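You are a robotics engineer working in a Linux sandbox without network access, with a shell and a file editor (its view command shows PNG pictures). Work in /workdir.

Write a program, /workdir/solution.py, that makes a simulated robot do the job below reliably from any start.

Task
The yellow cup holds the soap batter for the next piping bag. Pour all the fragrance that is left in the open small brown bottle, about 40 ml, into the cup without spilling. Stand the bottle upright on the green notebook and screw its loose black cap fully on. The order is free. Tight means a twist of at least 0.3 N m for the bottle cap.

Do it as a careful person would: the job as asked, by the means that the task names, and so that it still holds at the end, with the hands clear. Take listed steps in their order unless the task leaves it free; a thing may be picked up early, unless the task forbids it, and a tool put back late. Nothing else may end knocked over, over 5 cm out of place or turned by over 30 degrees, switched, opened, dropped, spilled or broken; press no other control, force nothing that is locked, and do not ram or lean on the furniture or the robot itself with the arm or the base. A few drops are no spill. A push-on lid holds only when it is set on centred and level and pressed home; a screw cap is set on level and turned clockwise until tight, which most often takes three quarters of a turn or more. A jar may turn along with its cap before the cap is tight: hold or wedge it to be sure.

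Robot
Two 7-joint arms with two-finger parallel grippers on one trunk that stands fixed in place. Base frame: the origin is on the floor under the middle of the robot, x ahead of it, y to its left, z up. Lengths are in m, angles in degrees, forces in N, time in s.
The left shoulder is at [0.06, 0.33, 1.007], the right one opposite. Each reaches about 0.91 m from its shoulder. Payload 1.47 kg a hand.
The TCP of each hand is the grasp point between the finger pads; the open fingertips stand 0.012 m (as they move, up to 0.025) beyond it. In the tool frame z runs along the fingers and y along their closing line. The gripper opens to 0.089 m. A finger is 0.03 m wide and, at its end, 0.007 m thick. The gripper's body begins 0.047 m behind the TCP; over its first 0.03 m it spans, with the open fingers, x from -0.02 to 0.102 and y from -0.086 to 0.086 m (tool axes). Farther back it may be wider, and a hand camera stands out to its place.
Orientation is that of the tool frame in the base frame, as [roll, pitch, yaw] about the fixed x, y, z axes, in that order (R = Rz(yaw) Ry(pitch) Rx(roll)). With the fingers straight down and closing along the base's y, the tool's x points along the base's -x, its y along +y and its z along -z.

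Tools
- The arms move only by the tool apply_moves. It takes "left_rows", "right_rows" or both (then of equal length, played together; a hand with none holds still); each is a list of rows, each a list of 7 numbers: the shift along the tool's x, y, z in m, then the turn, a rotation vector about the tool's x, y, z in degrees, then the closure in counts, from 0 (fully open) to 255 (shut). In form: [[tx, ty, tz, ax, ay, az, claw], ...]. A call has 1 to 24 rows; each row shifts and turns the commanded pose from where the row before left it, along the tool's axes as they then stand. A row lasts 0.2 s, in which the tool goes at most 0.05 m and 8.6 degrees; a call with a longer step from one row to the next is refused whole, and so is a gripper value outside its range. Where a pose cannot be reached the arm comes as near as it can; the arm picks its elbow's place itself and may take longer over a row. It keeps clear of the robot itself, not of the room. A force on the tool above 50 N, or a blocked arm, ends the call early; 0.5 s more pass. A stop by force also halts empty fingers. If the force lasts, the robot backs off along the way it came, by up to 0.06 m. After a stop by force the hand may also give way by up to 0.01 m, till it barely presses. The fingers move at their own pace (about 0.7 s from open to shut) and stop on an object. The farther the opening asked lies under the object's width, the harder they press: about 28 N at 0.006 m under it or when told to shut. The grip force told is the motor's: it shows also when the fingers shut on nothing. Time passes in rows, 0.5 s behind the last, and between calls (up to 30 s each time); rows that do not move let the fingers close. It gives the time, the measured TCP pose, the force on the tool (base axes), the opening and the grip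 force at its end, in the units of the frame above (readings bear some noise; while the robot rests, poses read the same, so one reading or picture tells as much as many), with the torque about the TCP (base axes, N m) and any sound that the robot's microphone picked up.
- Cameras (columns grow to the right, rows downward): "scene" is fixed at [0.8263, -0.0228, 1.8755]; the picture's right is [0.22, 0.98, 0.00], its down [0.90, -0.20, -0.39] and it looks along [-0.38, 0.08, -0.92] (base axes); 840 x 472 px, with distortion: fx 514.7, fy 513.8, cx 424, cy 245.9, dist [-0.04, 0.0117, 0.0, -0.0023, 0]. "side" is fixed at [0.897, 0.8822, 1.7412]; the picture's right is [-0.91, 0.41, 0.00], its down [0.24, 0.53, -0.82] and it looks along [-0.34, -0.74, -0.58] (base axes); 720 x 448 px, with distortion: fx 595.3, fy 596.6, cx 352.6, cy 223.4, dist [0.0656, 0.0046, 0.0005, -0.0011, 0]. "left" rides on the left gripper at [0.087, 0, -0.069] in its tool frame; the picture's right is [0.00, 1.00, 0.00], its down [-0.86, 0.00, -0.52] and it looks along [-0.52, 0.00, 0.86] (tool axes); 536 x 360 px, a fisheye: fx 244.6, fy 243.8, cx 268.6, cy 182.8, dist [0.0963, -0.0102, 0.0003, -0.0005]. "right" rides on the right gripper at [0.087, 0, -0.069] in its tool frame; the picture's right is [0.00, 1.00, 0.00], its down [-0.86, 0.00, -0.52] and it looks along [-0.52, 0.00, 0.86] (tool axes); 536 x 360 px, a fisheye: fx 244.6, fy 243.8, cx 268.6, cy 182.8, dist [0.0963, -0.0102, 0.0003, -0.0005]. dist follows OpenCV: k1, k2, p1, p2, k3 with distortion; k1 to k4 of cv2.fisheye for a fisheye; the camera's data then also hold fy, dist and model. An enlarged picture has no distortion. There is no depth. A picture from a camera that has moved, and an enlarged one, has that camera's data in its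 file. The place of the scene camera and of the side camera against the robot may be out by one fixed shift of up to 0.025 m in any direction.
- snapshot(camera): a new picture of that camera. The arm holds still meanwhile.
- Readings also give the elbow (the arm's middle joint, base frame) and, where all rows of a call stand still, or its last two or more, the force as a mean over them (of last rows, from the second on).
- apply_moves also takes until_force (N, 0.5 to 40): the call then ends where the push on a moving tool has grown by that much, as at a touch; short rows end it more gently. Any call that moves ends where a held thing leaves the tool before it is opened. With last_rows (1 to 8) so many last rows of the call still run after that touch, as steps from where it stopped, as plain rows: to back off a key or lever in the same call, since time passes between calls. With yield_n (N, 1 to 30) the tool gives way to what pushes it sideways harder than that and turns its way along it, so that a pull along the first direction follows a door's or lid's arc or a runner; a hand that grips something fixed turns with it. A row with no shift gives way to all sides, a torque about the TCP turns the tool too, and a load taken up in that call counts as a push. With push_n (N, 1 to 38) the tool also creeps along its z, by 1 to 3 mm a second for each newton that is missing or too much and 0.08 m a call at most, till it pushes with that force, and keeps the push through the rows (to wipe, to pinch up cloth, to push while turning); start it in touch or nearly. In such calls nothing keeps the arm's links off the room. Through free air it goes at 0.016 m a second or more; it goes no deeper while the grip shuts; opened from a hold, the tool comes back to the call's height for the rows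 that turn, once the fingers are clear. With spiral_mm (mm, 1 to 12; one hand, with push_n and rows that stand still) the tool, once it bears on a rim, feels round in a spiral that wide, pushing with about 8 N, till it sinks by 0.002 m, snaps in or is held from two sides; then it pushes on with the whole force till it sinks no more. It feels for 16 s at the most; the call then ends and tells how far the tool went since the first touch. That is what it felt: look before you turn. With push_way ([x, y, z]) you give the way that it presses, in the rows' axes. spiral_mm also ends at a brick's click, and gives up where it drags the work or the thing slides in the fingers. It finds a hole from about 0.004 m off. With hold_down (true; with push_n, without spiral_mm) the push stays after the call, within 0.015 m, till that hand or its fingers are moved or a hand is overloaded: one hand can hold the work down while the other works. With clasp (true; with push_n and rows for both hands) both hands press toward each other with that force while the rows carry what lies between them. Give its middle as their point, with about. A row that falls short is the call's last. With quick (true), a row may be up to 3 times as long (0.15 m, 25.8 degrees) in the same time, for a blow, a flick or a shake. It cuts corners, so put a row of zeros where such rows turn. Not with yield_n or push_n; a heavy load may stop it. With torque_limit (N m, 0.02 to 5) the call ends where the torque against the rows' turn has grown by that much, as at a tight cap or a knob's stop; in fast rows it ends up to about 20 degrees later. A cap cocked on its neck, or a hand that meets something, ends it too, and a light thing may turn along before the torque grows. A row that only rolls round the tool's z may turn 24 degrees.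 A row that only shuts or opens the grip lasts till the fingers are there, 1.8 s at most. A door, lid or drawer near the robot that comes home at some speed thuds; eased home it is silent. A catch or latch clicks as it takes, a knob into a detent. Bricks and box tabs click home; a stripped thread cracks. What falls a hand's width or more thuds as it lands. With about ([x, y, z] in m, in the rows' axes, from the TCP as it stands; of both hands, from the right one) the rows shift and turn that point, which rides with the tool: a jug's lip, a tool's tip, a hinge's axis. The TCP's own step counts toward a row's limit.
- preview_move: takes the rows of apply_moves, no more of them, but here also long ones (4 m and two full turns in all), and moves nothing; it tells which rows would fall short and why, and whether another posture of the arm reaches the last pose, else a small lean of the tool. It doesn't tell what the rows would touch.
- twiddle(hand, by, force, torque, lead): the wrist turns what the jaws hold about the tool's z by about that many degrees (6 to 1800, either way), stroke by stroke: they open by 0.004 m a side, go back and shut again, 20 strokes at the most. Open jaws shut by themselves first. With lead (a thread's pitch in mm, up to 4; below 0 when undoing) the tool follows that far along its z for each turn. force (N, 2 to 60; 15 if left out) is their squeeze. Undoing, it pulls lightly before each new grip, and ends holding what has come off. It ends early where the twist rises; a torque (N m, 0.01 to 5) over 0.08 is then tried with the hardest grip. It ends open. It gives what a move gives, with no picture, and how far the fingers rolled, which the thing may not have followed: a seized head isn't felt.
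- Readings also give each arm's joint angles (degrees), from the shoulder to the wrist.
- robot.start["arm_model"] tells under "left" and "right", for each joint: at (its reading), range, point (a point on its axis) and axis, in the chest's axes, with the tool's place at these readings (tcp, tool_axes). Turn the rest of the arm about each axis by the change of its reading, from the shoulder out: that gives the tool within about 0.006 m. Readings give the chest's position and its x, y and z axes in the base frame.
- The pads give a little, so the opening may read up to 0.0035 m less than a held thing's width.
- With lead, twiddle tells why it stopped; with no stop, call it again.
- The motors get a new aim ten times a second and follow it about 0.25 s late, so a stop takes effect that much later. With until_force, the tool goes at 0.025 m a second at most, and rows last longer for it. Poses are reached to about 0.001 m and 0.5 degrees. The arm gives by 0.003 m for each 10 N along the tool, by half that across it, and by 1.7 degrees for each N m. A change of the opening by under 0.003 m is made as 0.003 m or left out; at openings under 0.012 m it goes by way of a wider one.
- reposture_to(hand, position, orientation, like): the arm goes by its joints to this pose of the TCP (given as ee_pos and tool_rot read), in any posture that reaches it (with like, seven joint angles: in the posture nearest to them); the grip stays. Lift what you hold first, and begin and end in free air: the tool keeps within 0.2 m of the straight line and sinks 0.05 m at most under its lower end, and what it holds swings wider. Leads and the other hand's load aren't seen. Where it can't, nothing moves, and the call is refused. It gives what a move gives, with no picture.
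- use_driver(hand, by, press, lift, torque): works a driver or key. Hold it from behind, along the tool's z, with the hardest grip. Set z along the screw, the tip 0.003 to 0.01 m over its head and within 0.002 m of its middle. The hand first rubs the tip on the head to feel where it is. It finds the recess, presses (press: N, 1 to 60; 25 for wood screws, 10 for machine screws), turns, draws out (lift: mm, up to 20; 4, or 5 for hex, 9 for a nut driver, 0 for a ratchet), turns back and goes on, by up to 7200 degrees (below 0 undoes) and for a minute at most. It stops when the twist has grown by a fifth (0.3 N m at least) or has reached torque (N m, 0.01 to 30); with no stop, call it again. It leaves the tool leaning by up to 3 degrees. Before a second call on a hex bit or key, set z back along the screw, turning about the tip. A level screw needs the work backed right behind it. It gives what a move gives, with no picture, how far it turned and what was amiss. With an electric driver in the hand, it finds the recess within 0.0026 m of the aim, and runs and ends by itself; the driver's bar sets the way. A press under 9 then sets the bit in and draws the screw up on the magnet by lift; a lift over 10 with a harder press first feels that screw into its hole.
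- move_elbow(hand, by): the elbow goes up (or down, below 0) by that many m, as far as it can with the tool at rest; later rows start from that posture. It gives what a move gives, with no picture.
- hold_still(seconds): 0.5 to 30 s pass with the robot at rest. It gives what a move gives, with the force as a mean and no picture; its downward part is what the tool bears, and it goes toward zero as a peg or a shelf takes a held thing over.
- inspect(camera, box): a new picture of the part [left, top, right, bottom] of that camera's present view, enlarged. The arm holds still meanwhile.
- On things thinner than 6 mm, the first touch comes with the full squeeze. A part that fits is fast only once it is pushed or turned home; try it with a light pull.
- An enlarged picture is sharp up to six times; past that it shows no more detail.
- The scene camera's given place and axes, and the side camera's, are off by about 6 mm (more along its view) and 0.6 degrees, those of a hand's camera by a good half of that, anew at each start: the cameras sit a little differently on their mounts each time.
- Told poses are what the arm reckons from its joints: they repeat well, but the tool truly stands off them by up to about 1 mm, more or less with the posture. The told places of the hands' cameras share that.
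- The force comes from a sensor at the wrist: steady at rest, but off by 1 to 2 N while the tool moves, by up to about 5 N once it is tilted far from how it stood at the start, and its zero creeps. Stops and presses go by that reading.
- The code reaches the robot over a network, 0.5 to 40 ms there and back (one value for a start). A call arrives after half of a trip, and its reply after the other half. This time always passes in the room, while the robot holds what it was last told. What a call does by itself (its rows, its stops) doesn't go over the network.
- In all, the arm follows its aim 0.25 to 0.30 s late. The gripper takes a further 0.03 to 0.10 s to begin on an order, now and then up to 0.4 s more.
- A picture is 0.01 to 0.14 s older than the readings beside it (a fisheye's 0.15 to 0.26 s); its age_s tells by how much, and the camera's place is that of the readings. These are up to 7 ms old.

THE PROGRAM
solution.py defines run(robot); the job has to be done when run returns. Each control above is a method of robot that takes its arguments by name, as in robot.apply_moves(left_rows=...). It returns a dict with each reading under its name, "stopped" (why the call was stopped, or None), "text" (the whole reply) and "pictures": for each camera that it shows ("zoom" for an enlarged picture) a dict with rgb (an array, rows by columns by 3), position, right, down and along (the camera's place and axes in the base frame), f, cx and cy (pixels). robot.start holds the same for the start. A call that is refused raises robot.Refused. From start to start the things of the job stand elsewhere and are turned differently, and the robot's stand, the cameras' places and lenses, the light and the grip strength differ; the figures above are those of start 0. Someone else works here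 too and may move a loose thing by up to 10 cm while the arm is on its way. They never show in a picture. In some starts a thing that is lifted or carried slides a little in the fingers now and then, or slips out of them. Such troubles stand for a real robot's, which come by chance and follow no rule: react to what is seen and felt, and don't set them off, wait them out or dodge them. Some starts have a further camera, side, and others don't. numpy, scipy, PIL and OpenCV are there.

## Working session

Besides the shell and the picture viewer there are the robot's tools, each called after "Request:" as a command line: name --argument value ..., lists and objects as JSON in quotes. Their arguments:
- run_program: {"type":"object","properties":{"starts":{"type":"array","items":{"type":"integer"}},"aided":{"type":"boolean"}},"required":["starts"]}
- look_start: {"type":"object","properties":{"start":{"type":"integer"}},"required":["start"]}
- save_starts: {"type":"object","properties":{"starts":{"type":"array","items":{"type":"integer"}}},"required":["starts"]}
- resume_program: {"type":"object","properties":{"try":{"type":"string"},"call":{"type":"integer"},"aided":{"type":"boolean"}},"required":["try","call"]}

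Start 0 reads:
time_s: 0.0
left_ee_pos: [0.2856, 0.1458, 1.2735]
left_tool_rot: [180.0, 0.0, -180.0]
left_contact_force: [0.0, 0.0, 0.0]
left_moment: [0.0, 0.0, 0.0]
left_gripper_width: 0.0888
left_grip_force: 0.0
left_joint angles: [49.5, -21.5, -6.3, 85.0, -2.6, 116.4, -137.5]
left_elbow: [0.0261, 0.378, 1.2988]
right_ee_pos: [0.374, -0.1163, 1.2288]
right_tool_rot: [180.0, 0.0, -180.0]
right_contact_force: [0.0, 0.0, 0.0]
right_moment: [0.0, 0.0, 0.0]
right_gripper_width: 0.0888
right_grip_force: 0.1
right_joint angles: [44.7, -10.8, -8.6, 84.3, -1.7, 106.5, -144.1]
right_elbow: [0.0631, -0.3379, 1.3049]
chest position: [-0.0002, -0.0, 1.0069]
chest axes: [[1.0, 0.0, 0.0], [0.0, 1.0, 0.0], [0.0, 0.0, 1.0]]
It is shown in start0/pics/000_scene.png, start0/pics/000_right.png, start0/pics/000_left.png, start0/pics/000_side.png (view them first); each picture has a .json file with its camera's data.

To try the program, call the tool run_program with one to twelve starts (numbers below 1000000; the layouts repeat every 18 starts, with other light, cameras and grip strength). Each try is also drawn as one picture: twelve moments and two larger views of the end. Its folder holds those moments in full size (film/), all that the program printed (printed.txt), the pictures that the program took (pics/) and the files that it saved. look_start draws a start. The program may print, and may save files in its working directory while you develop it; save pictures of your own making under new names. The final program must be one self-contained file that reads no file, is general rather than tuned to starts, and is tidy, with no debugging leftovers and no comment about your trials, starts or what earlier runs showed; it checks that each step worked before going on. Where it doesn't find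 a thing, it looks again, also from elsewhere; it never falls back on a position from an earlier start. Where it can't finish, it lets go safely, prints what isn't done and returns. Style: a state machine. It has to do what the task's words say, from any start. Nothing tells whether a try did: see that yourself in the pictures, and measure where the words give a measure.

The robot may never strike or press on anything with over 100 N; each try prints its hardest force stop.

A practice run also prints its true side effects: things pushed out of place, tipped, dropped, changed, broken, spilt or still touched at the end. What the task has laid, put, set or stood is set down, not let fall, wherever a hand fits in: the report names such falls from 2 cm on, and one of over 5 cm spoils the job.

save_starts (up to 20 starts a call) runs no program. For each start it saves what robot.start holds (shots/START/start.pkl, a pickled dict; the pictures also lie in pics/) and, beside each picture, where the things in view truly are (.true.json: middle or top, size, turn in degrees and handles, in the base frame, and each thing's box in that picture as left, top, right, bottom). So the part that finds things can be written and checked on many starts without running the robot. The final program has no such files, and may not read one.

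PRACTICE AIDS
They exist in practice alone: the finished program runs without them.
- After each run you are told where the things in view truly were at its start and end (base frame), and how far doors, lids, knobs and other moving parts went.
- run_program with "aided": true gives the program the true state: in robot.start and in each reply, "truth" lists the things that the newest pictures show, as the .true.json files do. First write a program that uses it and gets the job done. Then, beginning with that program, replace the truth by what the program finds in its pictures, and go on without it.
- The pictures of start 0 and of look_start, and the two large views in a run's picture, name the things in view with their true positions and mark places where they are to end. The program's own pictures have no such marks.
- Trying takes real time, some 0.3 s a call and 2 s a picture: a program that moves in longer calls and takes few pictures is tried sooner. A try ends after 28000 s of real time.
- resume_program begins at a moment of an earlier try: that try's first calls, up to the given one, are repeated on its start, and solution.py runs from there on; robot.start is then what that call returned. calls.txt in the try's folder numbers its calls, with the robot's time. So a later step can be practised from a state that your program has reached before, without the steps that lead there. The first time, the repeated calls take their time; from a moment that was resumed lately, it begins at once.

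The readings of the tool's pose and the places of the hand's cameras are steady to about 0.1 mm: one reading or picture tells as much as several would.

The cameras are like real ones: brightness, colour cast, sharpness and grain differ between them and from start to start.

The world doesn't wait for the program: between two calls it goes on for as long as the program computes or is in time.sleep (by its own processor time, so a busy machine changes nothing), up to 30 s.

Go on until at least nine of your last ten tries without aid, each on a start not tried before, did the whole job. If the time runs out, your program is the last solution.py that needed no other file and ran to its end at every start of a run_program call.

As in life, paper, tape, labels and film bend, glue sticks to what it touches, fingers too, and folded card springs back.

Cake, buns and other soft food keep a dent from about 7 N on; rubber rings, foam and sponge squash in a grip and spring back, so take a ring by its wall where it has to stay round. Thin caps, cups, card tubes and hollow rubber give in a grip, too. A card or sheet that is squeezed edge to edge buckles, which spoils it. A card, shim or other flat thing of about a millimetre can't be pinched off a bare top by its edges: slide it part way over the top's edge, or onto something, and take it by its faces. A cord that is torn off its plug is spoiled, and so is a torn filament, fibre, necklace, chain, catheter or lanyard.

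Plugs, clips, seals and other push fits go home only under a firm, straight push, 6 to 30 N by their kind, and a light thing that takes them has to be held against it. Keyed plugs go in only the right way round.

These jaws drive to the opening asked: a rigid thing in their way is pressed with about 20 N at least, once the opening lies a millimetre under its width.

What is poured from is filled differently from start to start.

```bash
cd /workdir; ls -laR . | head -50; for f in start0/pics/*.json; do echo $f; cat $f; echo; done; nproc; free -g; python3 -c "import cv2, scipy, numpy, sys; print(cv2.__version__, scipy.__version__, numpy.__version__, sys.version)"
```

```text
.:
total 16
drwxr-xr-x  4 agent agent 4096 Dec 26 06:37 .
drwxr-xr-x 22 root  root  4096 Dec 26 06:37 ..
drwxr-xr-x  2 agent agent 4096 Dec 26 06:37 pics
drwxr-xr-x  3 agent agent 4096 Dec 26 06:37 start0

./pics:
total 8
drwxr-xr-x 2 agent agent 4096 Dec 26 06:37 .
drwxr-xr-x 4 agent agent 4096 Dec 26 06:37 ..

./start0:
total 12
drwxr-xr-x 3 agent agent 4096 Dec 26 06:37 .
drwxr-xr-x 4 agent agent 4096 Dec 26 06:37 ..
drwxr-xr-x 2 agent agent 4096 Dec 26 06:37 pics

./start0/pics:
total 1508
drwxr-xr-x 2 agent agent   4096 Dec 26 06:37 .
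drwxr-xr-x 3 agent agent   4096 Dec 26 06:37 ..
-rw-r--r-- 1 agent agent    272 Jan  1  1970 000_left.json
-rw-r--r-- 1 agent agent 298922 Jan  1  1970 000_left.png
-rw-r--r-- 1 agent agent    274 Jan  1  1970 000_right.json
-rw-r--r-- 1 agent agent 275271 Jan  1  1970 000_right.png
-rw-r--r-- 1 agent agent    271 Jan  1  1970 000_scene.json
-rw-r--r-- 1 agent agent 455495 Jan  1  1970 000_scene.png
-rw-r--r-- 1 agent agent    274 Jan  1  1970 000_side.json
-rw-r--r-- 1 agent agent 479914 Jan  1  1970 000_side.png
start0/pics/000_left.json
{"position": [0.1978, 0.1455, 1.3425], "right": [0.0007, 1.0, 0.0006], "down": [0.8556, -0.0009, 0.5177], "along": [0.5177, 0.0001, -0.8556], "f": 244.6, "cx": 268.6, "cy": 182.8, "fy": 243.8, "dist": [0.0963, -0.0102, 0.0003, -0.0005], "model": "fisheye", "age_s": 0.251}
start0/pics/000_right.json
{"position": [0.2859, -0.1169, 1.2978], "right": [0.002, 1.0, -0.0005], "down": [0.8558, -0.0015, 0.5173], "along": [0.5173, -0.0014, -0.8558], "f": 244.6, "cx": 268.6, "cy": 182.8, "fy": 243.8, "dist": [0.0963, -0.0102, 0.0003, -0.0005], "model": "fisheye", "age_s": 0.227}
start0/pics/000_scene.json
{"position": [0.8263, -0.0228, 1.8755], "right": [0.2196, 0.9756, 0.0], "down": [0.9004, -0.2026, -0.385], "along": [-0.3757, 0.0845, -0.9229], "f": 514.7, "cx": 424.0, "cy": 245.9, "fy": 513.8, "dist": [-0.04, 0.0117, 0.0, -0.0023, 0], "model": "radial", "age_s": 0.041}
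start0/pics/000_side.json
{"position": [0.897, 0.8822, 1.7412], "right": [-0.9109, 0.4125, 0.0], "down": [0.2382, 0.526, -0.8165], "along": [-0.3368, -0.7437, -0.5774], "f": 595.3, "cx": 352.6, "cy": 223.4, "fy": 596.6, "dist": [0.0656, 0.0046, 0.0005, -0.0011, 0], "model": "radial", "age_s": 0.031}
2
               total        used        free      shared  buff/cache   available
Mem:               3           0           3           0           0           3
Swap:              0           0           0
4.12.0 1.16.1 2.3.5 3.13.15 (main, Aug  5 2026, 12:25:43) [GCC 15.3.0]
```

View /workdir/start0/pics/000_scene.png

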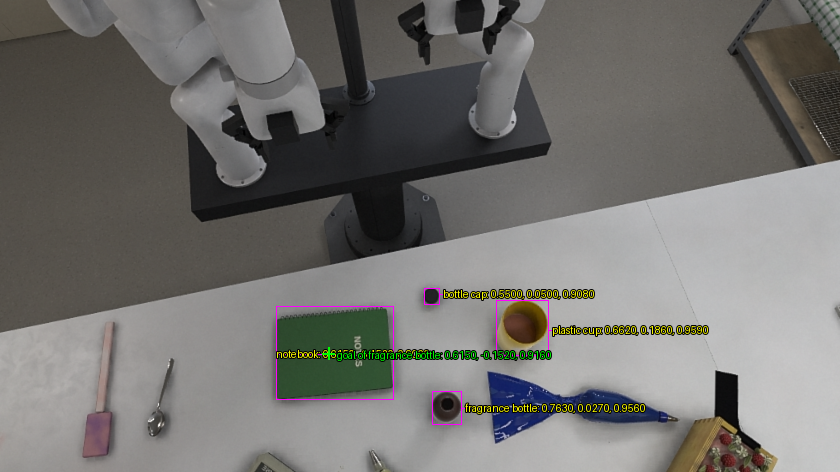

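View /workdir/start0/pics/000_side.png

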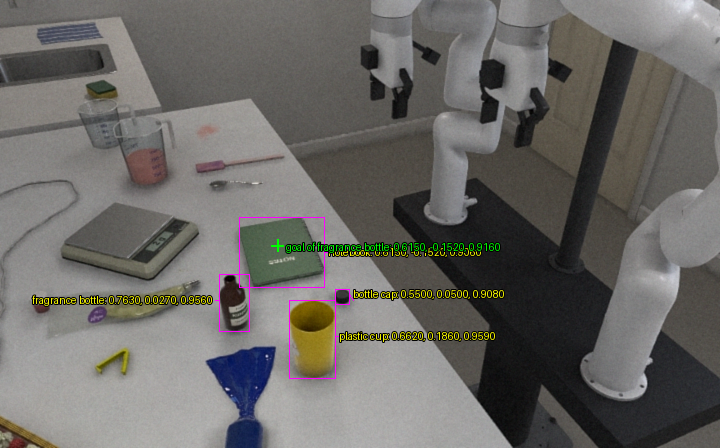

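View /workdir/start0/pics/000_left.png

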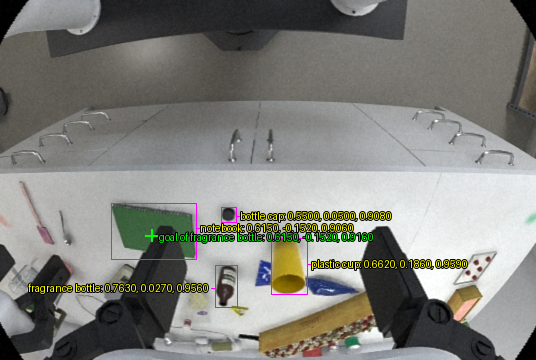

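View /workdir/start0/pics/000_right.png

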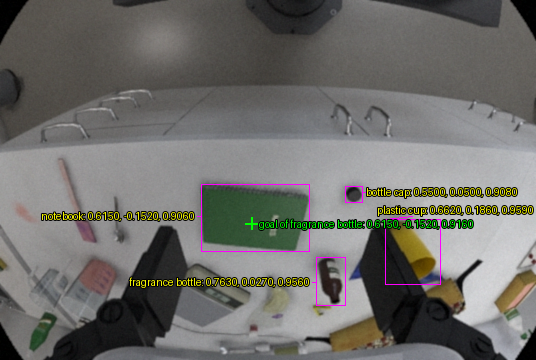

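Request:
save_starts --starts '[0,1,2,3,4,5,6,7,8,9,10,11,12,13,14,15,16,17]'

```text
shots/0: start.pkl, pics/000_scene.true.json, pics/000_right.true.json, pics/000_left.true.json, pics/000_side.true.json
shots/1: start.pkl, pics/000_scene.true.json, pics/000_right.true.json, pics/000_left.true.json, pics/000_side.true.json
shots/2: start.pkl, pics/000_scene.true.json, pics/000_right.true.json, pics/000_left.true.json, pics/000_side.true.json
shots/3: start.pkl, pics/000_scene.true.json, pics/000_right.true.json, pics/000_left.true.json, pics/000_side.true.json
shots/4: start.pkl, pics/000_scene.true.json, pics/000_right.true.json, pics/000_left.true.json, pics/000_side.true.json
shots/5: start.pkl, pics/000_scene.true.json, pics/000_right.true.json, pics/000_left.true.json, pics/000_side.true.json
shots/6: start.pkl, pics/000_scene.true.json, pics/000_right.true.json, pics/000_left.true.json, pics/000_side.true.json
shots/7: start.pkl, pics/000_scene.true.json, pics/000_right.true.json, pics/000_left.true.json, pics/000_side.true.json
shots/8: start.pkl, pics/000_scene.true.json, pics/000_right.true.json, pics/000_left.true.json, pics/000_side.true.json
shots/9: start.pkl, pics/000_scene.true.json, pics/000_right.true.json, pics/000_left.true.json, pics/000_side.true.json
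shots/10: start.pkl, pics/000_scene.true.json, pics/000_right.true.json, pics/000_left.true.json, pics/000_side.true.json
shots/11: start.pkl, pics/000_scene.true.json, pics/000_right.true.json, pics/000_left.true.json, pics/000_side.true.json
shots/12: start.pkl, pics/000_scene.true.json, pics/000_right.true.json, pics/000_left.true.json, pics/000_side.true.json
shots/13: start.pkl, pics/000_scene.true.json, pics/000_right.true.json, pics/000_left.true.json, pics/000_side.true.json
shots/14: start.pkl, pics/000_scene.true.json, pics/000_right.true.json, pics/000_left.true.json, pics/000_side.true.json
shots/15: start.pkl, pics/000_scene.true.json, pics/000_right.true.json, pics/000_left.true.json, pics/000_side.true.json
shots/16: start.pkl, pics/000_scene.true.json, pics/000_right.true.json, pics/000_left.true.json, pics/000_side.true.json
shots/17: start.pkl, pics/000_scene.true.json, pics/000_right.true.json, pics/000_left.true.json, pics/000_side.true.json
```

```bash
cd /workdir; ls -R shots/0; cat shots/0/pics/000_scene.true.json; echo; cat shots/0/pics/000_side.true.json; python3 -c "
import pickle
d=pickle.load(open('shots/0/start.pkl','rb'))
for k,v in d.items():
    if k=='pictures':
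        for c,p in v.items(): print(c,{a:(b.shape if a=='rgb' else b) for a,b in p.items()})
    else: print(k,repr(v))
"
```

```text
shots/0:
pics
start.pkl

shots/0/pics:
000_left.json
000_left.png
000_left.true.json
000_right.json
000_right.png
000_right.true.json
000_scene.json
000_scene.png
000_scene.true.json
000_side.json
000_side.png
000_side.true.json
{"time_s": 0.0, "things": [{"name": "fragrance bottle", "centre": [0.763, 0.027, 0.956], "size": [0.048, 0.048, 0.112], "yaw": -143.0, "tilt": 0, "foot_top_z": [0.9, 1.012], "box": [432, 391, 461, 424]}, {"name": "plastic cup", "centre": [0.662, 0.186, 0.959], "size": [0.078, 0.076, 0.118], "yaw": 84.0, "tilt": 0, "foot_top_z": [0.9, 1.018], "box": [496, 300, 548, 355]}, {"name": "notebook", "centre": [0.615, -0.152, 0.906], "size": [0.155, 0.21, 0.013], "yaw": -7.0, "tilt": 0, "foot_top_z": [0.9, 0.913], "box": [276, 306, 393, 399]}, {"name": "bottle cap", "centre": [0.55, 0.05, 0.908], "size": [0.029, 0.029, 0.016], "yaw": -90.0, "tilt": 0, "foot_top_z": [0.9, 0.916], "box": [424, 288, 439, 304]}]}
{"time_s": 0.0, "things": [{"name": "fragrance bottle", "centre": [0.763, 0.027, 0.956], "size": [0.048, 0.048, 0.112], "yaw": -143.0, "tilt": 0, "foot_top_z": [0.9, 1.012], "box": [219, 274, 249, 331]}, {"name": "plastic cup", "centre": [0.662, 0.186, 0.959], "size": [0.078, 0.076, 0.118], "yaw": 84.0, "tilt": 0, "foot_top_z": [0.9, 1.018], "box": [289, 300, 335, 378]}, {"name": "notebook", "centre": [0.615, -0.152, 0.906], "size": [0.155, 0.21, 0.013], "yaw": -7.0, "tilt": 0, "foot_top_z": [0.9, 0.913], "box": [239, 217, 324, 287]}, {"name": "bottle cap", "centre": [0.55, 0.05, 0.908], "size": [0.029, 0.029, 0.016], "yaw": -90.0, "tilt": 0, "foot_top_z": [0.9, 0.916], "box": [335, 289, 349, 304]}]}stopped None
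text 'time_s: 0.0\nleft_ee_pos: [0.2856, 0.1458, 1.2735]\nleft_tool_rot: [180.0, 0.0, -180.0]\nleft_contact_force: [0.0, 0.0, 0.0]\nleft_moment: [0.0, 0.0, 0.0]\nleft_gripper_width: 0.0888\nleft_grip_force: 0.0\nleft_joint angles: [49.5, -21.5, -6.3, 85.0, -2.6, 116.4, -137.5]\nleft_elbow: [0.0261, 0.378, 1.2988]\nright_ee_pos: [0.374, -0.1163, 1.2288]\nright_tool_rot: [180.0, 0.0, -180.0]\nright_contact_force: [0.0, 0.0, 0.0]\nright_moment: [0.0, 0.0, 0.0]\nright_gripper_width: 0.0888\nright_grip_force: 0.1\nright_joint angles: [44.7, -10.8, -8.6, 84.3, -1.7, 106.5, -144.1]\nright_elbow: [0.0631, -0.3379, 1.3049]\nchest position: [-0.0002, -0.0, 1.0069]\nchest axes: [[1.0, 0.0, 0.0], [0.0, 1.0, 0.0], [0.0, 0.0, 1.0]]'
time_s 0.0
left_ee_pos [0.2856, 0.1458, 1.2735]
left_tool_rot [180.0, 0.0, -180.0]
left_contact_force [0.0, 0.0, 0.0]
left_moment [0.0, 0.0, 0.0]
left_gripper_width 0.0888
left_grip_force 0.0
left_joint angles [49.5, -21.5, -6.3, 85.0, -2.6, 116.4, -137.5]
left_elbow [0.0261, 0.378, 1.2988]
right_ee_pos [0.374, -0.1163, 1.2288]
right_tool_rot [180.0, 0.0, -180.0]
right_contact_force [0.0, 0.0, 0.0]
right_moment [0.0, 0.0, 0.0]
right_gripper_width 0.0888
right_grip_force 0.1
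right_joint angles [44.7, -10.8, -8.6, 84.3, -1.7, 106.5, -144.1]
right_elbow [0.0631, -0.3379, 1.3049]
chest position [-0.0002, -0.0, 1.0069]
chest axes [[1.0, 0.0, 0.0], [0.0, 1.0, 0.0], [0.0, 0.0, 1.0]]
scene {'position': array([ 0.8263, -0.0228,  1.8755]), 'right': array([0.2196, 0.9756, 0.    ]), 'down': array([ 0.9004, -0.2026, -0.385 ]), 'along': array([-0.3757,  0.0845, -0.9229]), 'f': 514.7, 'cx': 424.0, 'cy': 245.9, 'fy': 513.8, 'dist': array([-0.04  ,  0.0117,  0.    , -0.0023,  0.    ]), 'model': 'radial', 'age_s': 0.041, 'rgb': (472, 840, 3)}
right {'position': array([ 0.2859, -0.1169,  1.2978]), 'right': array([ 2.e-03,  1.e+00, -5.e-04]), 'down': array([ 0.8558, -0.0015,  0.5173]), 'along': array([ 0.5173, -0.0014, -0.8558]), 'f': 244.6, 'cx': 268.6, 'cy': 182.8, 'fy': 243.8, 'dist': array([ 0.0963, -0.0102,  0.0003, -0.0005]), 'model': 'fisheye', 'age_s': 0.227, 'rgb': (360, 536, 3)}
left {'position': array([0.1978, 0.1455, 1.3425]), 'right': array([7.e-04, 1.e+00, 6.e-04]), 'down': array([ 0.8556, -0.0009,  0.5177]), 'along': array([ 5.177e-01,  1.000e-04, -8.556e-01]), 'f': 244.6, 'cx': 268.6, 'cy': 182.8, 'fy': 243.8, 'dist': array([ 0.0963, -0.0102,  0.0003, -0.0005]), 'model': 'fisheye', 'age_s': 0.251, 'rgb': (360, 536, 3)}
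side {'position': array([0.897 , 0.8822, 1.7412]), 'right': array([-0.9109,  0.4125,  0.    ]), 'down': array([ 0.2382,  0.526 , -0.8165]), 'along': array([-0.3368, -0.7437, -0.5774]), 'f': 595.3, 'cx': 352.6, 'cy': 223.4, 'fy': 596.6, 'dist': array([ 0.0656,  0.0046,  0.0005, -0.0011,  0.    ]), 'model': 'radial', 'age_s': 0.031, 'rgb': (448, 720, 3)}
arm_model {'left': {'at': [49.52, -21.46, -6.31, 84.97, -2.61, 116.37, -137.49], 'range': [[-175.0, 175.0], [-116.0, 118.0], [-175.0, 175.0], [-3.0, 181.0], [-175.0, 175.0], [-95.0, 178.0], [-175.0, 175.0]], 'point': [[0.06, 0.33, 0.0], [0.06, 0.33, 0.0], [-0.0096, 0.4115, 0.2727], [0.0263, 0.3784, 0.2918], [0.2296, 0.1968, 0.5132], [0.2296, 0.1968, 0.5132], [0.2857, 0.1455, 0.4161]], 'axis': [[0.0, 0.0, -1.0], [0.7606, 0.6492, 0.0], [0.2376, -0.2783, -0.9307], [0.6895, 0.7231, -0.0402], [-0.6607, 0.6054, -0.4438], [0.6753, 0.7375, 0.0005], [-0.0001, -0.0006, 1.0]], 'slides': [False, False, False, False, False, False, False], 'tcp': [0.2857, 0.1456, 0.2663], 'tool_axes': [[-1.0, -0.0005, -0.0001], [-0.0005, 1.0, 0.0006], [0.0001, 0.0006, -1.0]]}, 'right': {'at': [44.74, -10.83, -8.57, 84.28, -1.68, 106.46, -144.13], 'range': [[-175.0, 175.0], [-116.0, 118.0], [-175.0, 175.0], [-3.0, 181.0], [-175.0, 175.0], [-95.0, 178.0], [-175.0, 175.0]], 'point': [[0.06, -0.33, 0.0], [0.06, -0.33, 0.0], [0.0209, -0.3688, 0.2878], [0.0626, -0.3384, 0.2975], [0.3125, -0.1607, 0.4687], [0.3125, -0.1607, 0.4687], [0.3741, -0.1163, 0.3717]], 'axis': [[0.0, 0.0, 1.0], [-0.7039, 0.7103, 0.0], [-0.1335, -0.1323, 0.9822], [-0.592, 0.8054, 0.028], [0.7775, 0.5617, 0.2828], [-0.5855, 0.8106, -0.0001], [-0.0003, -0.0004, -1.0]], 'slides': [False, False, False, False, False, False, False], 'tcp': [0.374, -0.1163, 0.2219], 'tool_axes': [[-1.0, 0.0004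, 0.0003], [0.0004, 1.0, -0.0004], [-0.0003, -0.0004, -1.0]]}}
```

```bash
cd /workdir; cat > summ.py <<'E'
import json,pickle,sys,glob,os
for s in sorted(int(x) for x in os.listdir('shots')):
    d=pickle.load(open(f'shots/{s}/start.pkl','rb'))
    th={}
    for f in glob.glob(f'shots/{s}/pics/*.true.json'):
        for t in json.load(open(f))['things']: th[t['name']]=t
    print(s,list(d['pictures']), 'L',d['left_ee_pos'],d['left_tool_rot'],'R',d['right_ee_pos'],d['right_tool_rot'],'chest',d['chest position'], 'cam',d['pictures']['scene']['position'])
    for n,t in sorted(th.items()): print('    ',n,t['centre'],t['size'],t['yaw'],t['tilt'],t['foot_top_z'],{k:v for k,v in t.items() if k not in('name','centre','size','yaw','tilt','foot_top_z','box')})
E
python3 summ.py
python3 - <<'E'
import cv2,numpy as np,pickle
for k in range(3):
    ims=[]
    for s in range(k*6,k*6+6):
        d=pickle.load(open(f'/workdir/shots/{s}/start.pkl','rb'))
        im=d['pictures']['scene']['rgb'][:,:,::-1].copy()
        print(s,im.shape)
        im=cv2.resize(im,(840,472))
        cv2.putText(im,str(s),(10,30),0,1,(0,0,255),2)
        ims.append(im)
    cv2.imwrite(f'/workdir/m{k}.png',np.vstack([np.hstack(ims[i:i+2]) for i in (0,2,4)]))
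E
```

```text
0 ['scene', 'right', 'left', 'side'] L [0.2856, 0.1458, 1.2735] [180.0, 0.0, -180.0] R [0.374, -0.1163, 1.2288] [180.0, 0.0, -180.0] chest [-0.0002, -0.0, 1.0069] cam [ 0.8263 -0.0228  1.8755]
     bottle cap [0.55, 0.05, 0.908] [0.029, 0.029, 0.016] -90.0 0 [0.9, 0.916] {}
     fragrance bottle [0.763, 0.027, 0.956] [0.048, 0.048, 0.112] -143.0 0 [0.9, 1.012] {}
     notebook [0.615, -0.152, 0.906] [0.155, 0.21, 0.013] -7.0 0 [0.9, 0.913] {}
     plastic cup [0.662, 0.186, 0.959] [0.078, 0.076, 0.118] 84.0 0 [0.9, 1.018] {}
1 ['scene', 'right', 'left', 'side'] L [0.3791, 0.099, 1.2293] [-180.0, 0.1, -180.0] R [0.2741, -0.1671, 1.3099] [-179.9, 0.0, 179.9] chest [0.0001, 0.0001, 1.0072] cam [0.6191 0.085  1.9286]
     bottle cap [0.5, -0.05, 0.908] [0.029, 0.029, 0.016] -90.0 0 [0.9, 0.916] {}
     fragrance bottle [0.587, 0.013, 0.956] [0.048, 0.048, 0.112] 63.0 0 [0.9, 1.012] {}
     notebook [0.498, -0.361, 0.906] [0.155, 0.21, 0.013] -28.0 0 [0.9, 0.913] {}
     plastic cup [0.602, 0.108, 0.959] [0.078, 0.076, 0.118] -22.0 0 [0.9, 1.018] {}
2 ['scene', 'right', 'left', 'side'] L [0.2693, 0.1743, 1.3001] [-179.8, 0.2, 180.0] R [0.3713, -0.1256, 1.2286] [-180.0, 0.0, 179.9] chest [-0.0001, 0.0002, 1.007] cam [0.6762 0.052  1.9897]
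     bottle cap [0.5, 0.05, 0.908] [0.029, 0.029, 0.016] -90.0 0 [0.9, 0.916] {}
     fragrance bottle [0.633, 0.053, 0.956] [0.048, 0.048, 0.112] 16.0 0 [0.9, 1.012] {}
     notebook [0.582, -0.232, 0.906] [0.155, 0.21, 0.013] -5.0 0 [0.9, 0.913] {}
     plastic cup [0.637, 0.31, 0.959] [0.078, 0.076, 0.118] -178.0 0 [0.9, 1.018] {}
3 ['scene', 'right', 'left', 'side'] L [0.283, 0.1502, 1.3208] [-180.0, 0.1, -179.9] R [0.3099, -0.0807, 1.2661] [179.9, 0.0, 179.9] chest [-0.0001, -0.0001, 1.0069] cam [ 0.7952 -0.0923  1.9499]
     bottle cap [0.55, 0.05, 0.908] [0.029, 0.029, 0.016] -90.0 0 [0.9, 0.916] {}
     fragrance bottle [0.763, 0.052, 0.956] [0.048, 0.048, 0.112] 107.0 0 [0.9, 1.012] {}
     notebook [0.534, -0.226, 0.906] [0.155, 0.21, 0.013] -51.0 0 [0.9, 0.913] {}
     plastic cup [0.666, 0.301, 0.959] [0.078, 0.076, 0.118] 48.0 0 [0.9, 1.018] {}
4 ['scene', 'right', 'left', 'side'] L [0.3694, 0.1309, 1.2296] [-179.9, -0.1, -179.9] R [0.3676, -0.1348, 1.2291] [-180.0, 0.0, 180.0] chest [-0.0001, 0.0001, 1.007] cam [ 0.4619 -0.0432  1.9722]
     bottle cap [0.45, 0.0, 0.908] [0.029, 0.029, 0.016] -90.0 0 [0.9, 0.916] {}
     fragrance bottle [0.624, 0.016, 0.956] [0.048, 0.048, 0.112] 159.0 0 [0.9, 1.012] {}
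     notebook [0.499, -0.324, 0.906] [0.155, 0.21, 0.013] 8.0 0 [0.9, 0.913] {}
     plastic cup [0.575, 0.141, 0.959] [0.078, 0.076, 0.118] 20.0 0 [0.9, 1.018] {}
5 ['scene', 'right', 'left', 'side'] L [0.3676, 0.1351, 1.2293] [-180.0, 0.0, -180.0] R [0.2963, -0.1211, 1.2643] [-180.0, 0.0, -179.9] chest [-0.0, -0.0001, 1.0069] cam [0.6534 0.0145 1.9018]
     bottle cap [0.55, 0.0, 0.908] [0.029, 0.029, 0.016] -90.0 0 [0.9, 0.916] {}
     fragrance bottle [0.655, 0.026, 0.956] [0.048, 0.048, 0.112] -178.0 0 [0.9, 1.012] {}
     notebook [0.531, -0.137, 0.906] [0.155, 0.21, 0.013] 99.0 0 [0.9, 0.913] {}
     plastic cup [0.666, 0.197, 0.959] [0.078, 0.076, 0.118] -30.0 0 [0.9, 1.018] {}
6 ['scene', 'right', 'left', 'side'] L [0.321, 0.2248, 1.2287] [-180.0, 0.0, 179.9] R [0.3137, -0.0662, 1.2285] [-180.0, 0.0, 179.9] chest [-0.0, 0.0001, 1.0068] cam [0.6617 0.0513 1.968 ]
     bottle cap [0.5, 0.05, 0.908] [0.029, 0.029, 0.016] -90.0 0 [0.9, 0.916] {}
     fragrance bottle [0.64, 0.126, 0.956] [0.048, 0.048, 0.112] -167.0 0 [0.9, 1.012] {}
     notebook [0.516, -0.147, 0.906] [0.155, 0.21, 0.013] -3.0 0 [0.9, 0.913] {}
     plastic cup [0.591, 0.396, 0.959] [0.078, 0.076, 0.118] -97.0 0 [0.9, 1.018] {}
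7 ['scene', 'right', 'left', 'side'] L [0.3469, 0.1822, 1.2293] [-180.0, 0.0, -180.0] R [0.3741, -0.1139, 1.2289] [180.0, 0.0, -179.9] chest [-0.0, -0.0001, 1.007] cam [ 0.5516 -0.0702  2.0591]
     bottle cap [0.5, 0.0, 0.908] [0.029, 0.029, 0.016] -90.0 0 [0.9, 0.916] {}
     fragrance bottle [0.63, 0.067, 0.956] [0.048, 0.048, 0.112] -62.0 0 [0.9, 1.012] {}
     notebook [0.566, -0.316, 0.906] [0.155, 0.21, 0.013] -40.0 0 [0.9, 0.913] {}
     plastic cup [0.598, 0.305, 0.959] [0.078, 0.076, 0.118] 89.0 0 [0.9, 1.018] {}
8 ['scene', 'right', 'left', 'side'] L [0.2892, 0.1359, 1.2712] [179.9, 0.0, 179.9] R [0.366, -0.139, 1.2542] [-180.0, 0.0, -180.0] chest [0.0, 0.0, 1.0071] cam [0.7474 0.054  1.9437]
     bottle cap [0.55, 0.05, 0.908] [0.029, 0.029, 0.016] -90.0 0 [0.9, 0.916] {}
     fragrance bottle [0.68, 0.13, 0.956] [0.048, 0.048, 0.112] -68.0 0 [0.9, 1.012] {}
     notebook [0.536, -0.241, 0.906] [0.155, 0.21, 0.013] -96.0 0 [0.9, 0.913] {}
     plastic cup [0.652, 0.276, 0.959] [0.078, 0.076, 0.118] -126.0 0 [0.9, 1.018] {}
9 ['scene', 'right', 'left', 'side'] L [0.3651, 0.1413, 1.2289] [-180.0, 0.0, -180.0] R [0.3655, -0.1419, 1.2291] [179.9, 0.0, 180.0] chest [-0.0002, -0.0001, 1.0068] cam [ 0.6062 -0.073   2.0076]
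     bottle cap [0.5, 0.0, 0.908] [0.029, 0.029, 0.016] -90.0 0 [0.9, 0.916] {}
     fragrance bottle [0.598, 0.061, 0.956] [0.048, 0.048, 0.112] 163.0 0 [0.9, 1.012] {}
     notebook [0.563, -0.308, 0.906] [0.155, 0.21, 0.013] -89.0 0 [0.9, 0.913] {}
     plastic cup [0.622, 0.265, 0.959] [0.078, 0.076, 0.118] 86.0 0 [0.9, 1.018] {}
10 ['scene', 'right', 'left', 'side'] L [0.3335, 0.2055, 1.2289] [180.0, 0.0, -180.0] R [0.3693, -0.1293, 1.2289] [-180.0, 0.0, 180.0] chest [-0.0001, -0.0001, 1.007] cam [0.5506 0.1278 1.9589]
     bottle cap [0.45, 0.05, 0.908] [0.029, 0.029, 0.016] -90.0 0 [0.9, 0.916] {}
     fragrance bottle [0.599, 0.031, 0.956] [0.048, 0.048, 0.112] 77.0 0 [0.9, 1.012] {}
     notebook [0.455, -0.2, 0.906] [0.155, 0.21, 0.013] -3.0 0 [0.9, 0.913] {}
     plastic cup [0.534, 0.309, 0.959] [0.078, 0.076, 0.118] -14.0 0 [0.9, 1.018] {}
11 ['scene', 'right', 'left', 'side'] L [0.2959, 0.1211, 1.2867] [179.9, -0.1, 179.8] R [0.3438, -0.1872, 1.2756] [179.9, 0.0, -180.0] chest [-0.0001, 0.0, 1.007] cam [0.7237 0.0126 1.9597]
     fragrance bottle [0.719, 0.013, 0.956] [0.048, 0.048, 0.112] -34.0 0 [0.9, 1.012] {}
     notebook [0.553, -0.316, 0.906] [0.155, 0.21, 0.013] 132.0 0 [0.9, 0.913] {}
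     plastic cup [0.686, 0.192, 0.959] [0.078, 0.076, 0.118] 180.0 0 [0.9, 1.018] {}
12 ['scene', 'right', 'left', 'side'] L [0.3347, 0.2029, 1.2565] [-179.9, 0.0, 180.0] R [0.3047, -0.0982, 1.2498] [180.0, 0.0, 180.0] chest [-0.0001, 0.0001, 1.0069] cam [ 0.6414 -0.0638  2.0021]
     bottle cap [0.5, 0.0, 0.908] [0.029, 0.029, 0.016] -90.0 0 [0.9, 0.916] {}
     fragrance bottle [0.6, 0.047, 0.956] [0.048, 0.048, 0.112] 107.0 0 [0.9, 1.012] {}
     notebook [0.574, -0.234, 0.906] [0.155, 0.21, 0.013] 149.0 0 [0.9, 0.913] {}
     plastic cup [0.626, 0.26, 0.959] [0.078, 0.076, 0.118] 24.0 0 [0.9, 1.018] {}
13 ['scene', 'right', 'left', 'side'] L [0.3502, 0.1751, 1.2288] [180.0, 0.0, 180.0] R [0.3626, -0.1471, 1.2298] [179.9, 0.1, -180.0] chest [0.0, 0.0, 1.007] cam [0.7166 0.0663 1.9684]
     bottle cap [0.55, 0.05, 0.908] [0.029, 0.029, 0.016] -90.0 0 [0.9, 0.916] {}
     fragrance bottle [0.778, 0.065, 0.956] [0.048, 0.048, 0.112] -125.0 0 [0.9, 1.012] {}
     notebook [0.629, -0.259, 0.906] [0.155, 0.21, 0.013] 151.0 0 [0.9, 0.913] {}
     plastic cup [0.68, 0.207, 0.959] [0.078, 0.076, 0.118] -161.0 0 [0.9, 1.018] {}
14 ['scene', 'right', 'left', 'side'] L [0.3776, 0.1044, 1.2284] [179.9, -0.1, -180.0] R [0.3485, -0.1785, 1.2293] [-180.0, 0.0, 180.0] chest [0.0001, 0.0, 1.007] cam [ 0.7257 -0.0145  1.9447]
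     bottle cap [0.55, 0.0, 0.908] [0.029, 0.029, 0.016] -90.0 0 [0.9, 0.916] {}
     fragrance bottle [0.666, -0.036, 0.956] [0.048, 0.048, 0.112] 61.0 0 [0.9, 1.012] {}
     notebook [0.57, -0.298, 0.906] [0.155, 0.21, 0.013] 105.0 0 [0.9, 0.913] {}
     plastic cup [0.666, 0.157, 0.959] [0.078, 0.076, 0.118] -36.0 0 [0.9, 1.018] {}
15 ['scene', 'right', 'left', 'side'] L [0.2832, 0.1501, 1.3051] [180.0, -0.1, -179.9] R [0.3739, -0.1142, 1.2287] [180.0, 0.0, -179.9] chest [0.0, -0.0, 1.0072] cam [ 0.6199 -0.0179  1.99  ]
     bottle cap [0.55, 0.05, 0.908] [0.029, 0.029, 0.016] -90.0 0 [0.9, 0.916] {}
     fragrance bottle [0.692, 0.066, 0.956] [0.048, 0.048, 0.112] 153.0 0 [0.9, 1.012] {}
     notebook [0.562, -0.248, 0.906] [0.155, 0.21, 0.013] -45.0 0 [0.9, 0.913] {}
     plastic cup [0.675, 0.233, 0.959] [0.078, 0.076, 0.118] -115.0 0 [0.9, 1.018] {}
16 ['scene', 'right', 'left', 'side'] L [0.3767, 0.1067, 1.2285] [179.9, -0.1, 180.0] R [0.3428, -0.1903, 1.2294] [179.9, 0.1, 179.9] chest [0.0002, -0.0002, 1.007] cam [0.6376 0.1051 1.9142]
     bottle cap [0.5, 0.0, 0.908] [0.029, 0.029, 0.016] -90.0 0 [0.9, 0.916] {}
     fragrance bottle [0.687, 0.007, 0.956] [0.048, 0.048, 0.112] -162.0 0 [0.9, 1.012] {}
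     notebook [0.498, -0.312, 0.906] [0.155, 0.21, 0.013] -157.0 0 [0.9, 0.913] {}
     plastic cup [0.593, 0.141, 0.959] [0.078, 0.076, 0.118] -167.0 0 [0.9, 1.018] {}
17 ['scene', 'right', 'left', 'side'] L [0.3002, 0.1115, 1.3074] [180.0, 0.0, 179.9] R [0.3506, -0.1736, 1.2506] [180.0, 0.0, -179.9] chest [0.0001, 0.0001, 1.0072] cam [ 0.5258 -0.0351  1.9463]
     bottle cap [0.5, 0.0, 0.908] [0.029, 0.029, 0.016] -90.0 0 [0.9, 0.916] {}
     fragrance bottle [0.584, -0.051, 0.956] [0.048, 0.048, 0.112] 69.0 0 [0.9, 1.012] {}
     notebook [0.555, -0.218, 0.906] [0.155, 0.21, 0.013] 93.0 0 [0.9, 0.913] {}
     plastic cup [0.588, 0.147, 0.959] [0.078, 0.076, 0.118] 78.0 0 [0.9, 1.018] {}
0 (472, 840, 3)
1 (472, 840, 3)
2 (472, 840, 3)
3 (472, 840, 3)
4 (472, 840, 3)
5 (472, 840, 3)
6 (472, 840, 3)
7 (472, 840, 3)
8 (472, 840, 3)
9 (472, 840, 3)
10 (472, 840, 3)
11 (472, 840, 3)
12 (472, 840, 3)
13 (472, 840, 3)
14 (472, 840, 3)
15 (472, 840, 3)
16 (472, 840, 3)
17 (472, 840, 3)
```

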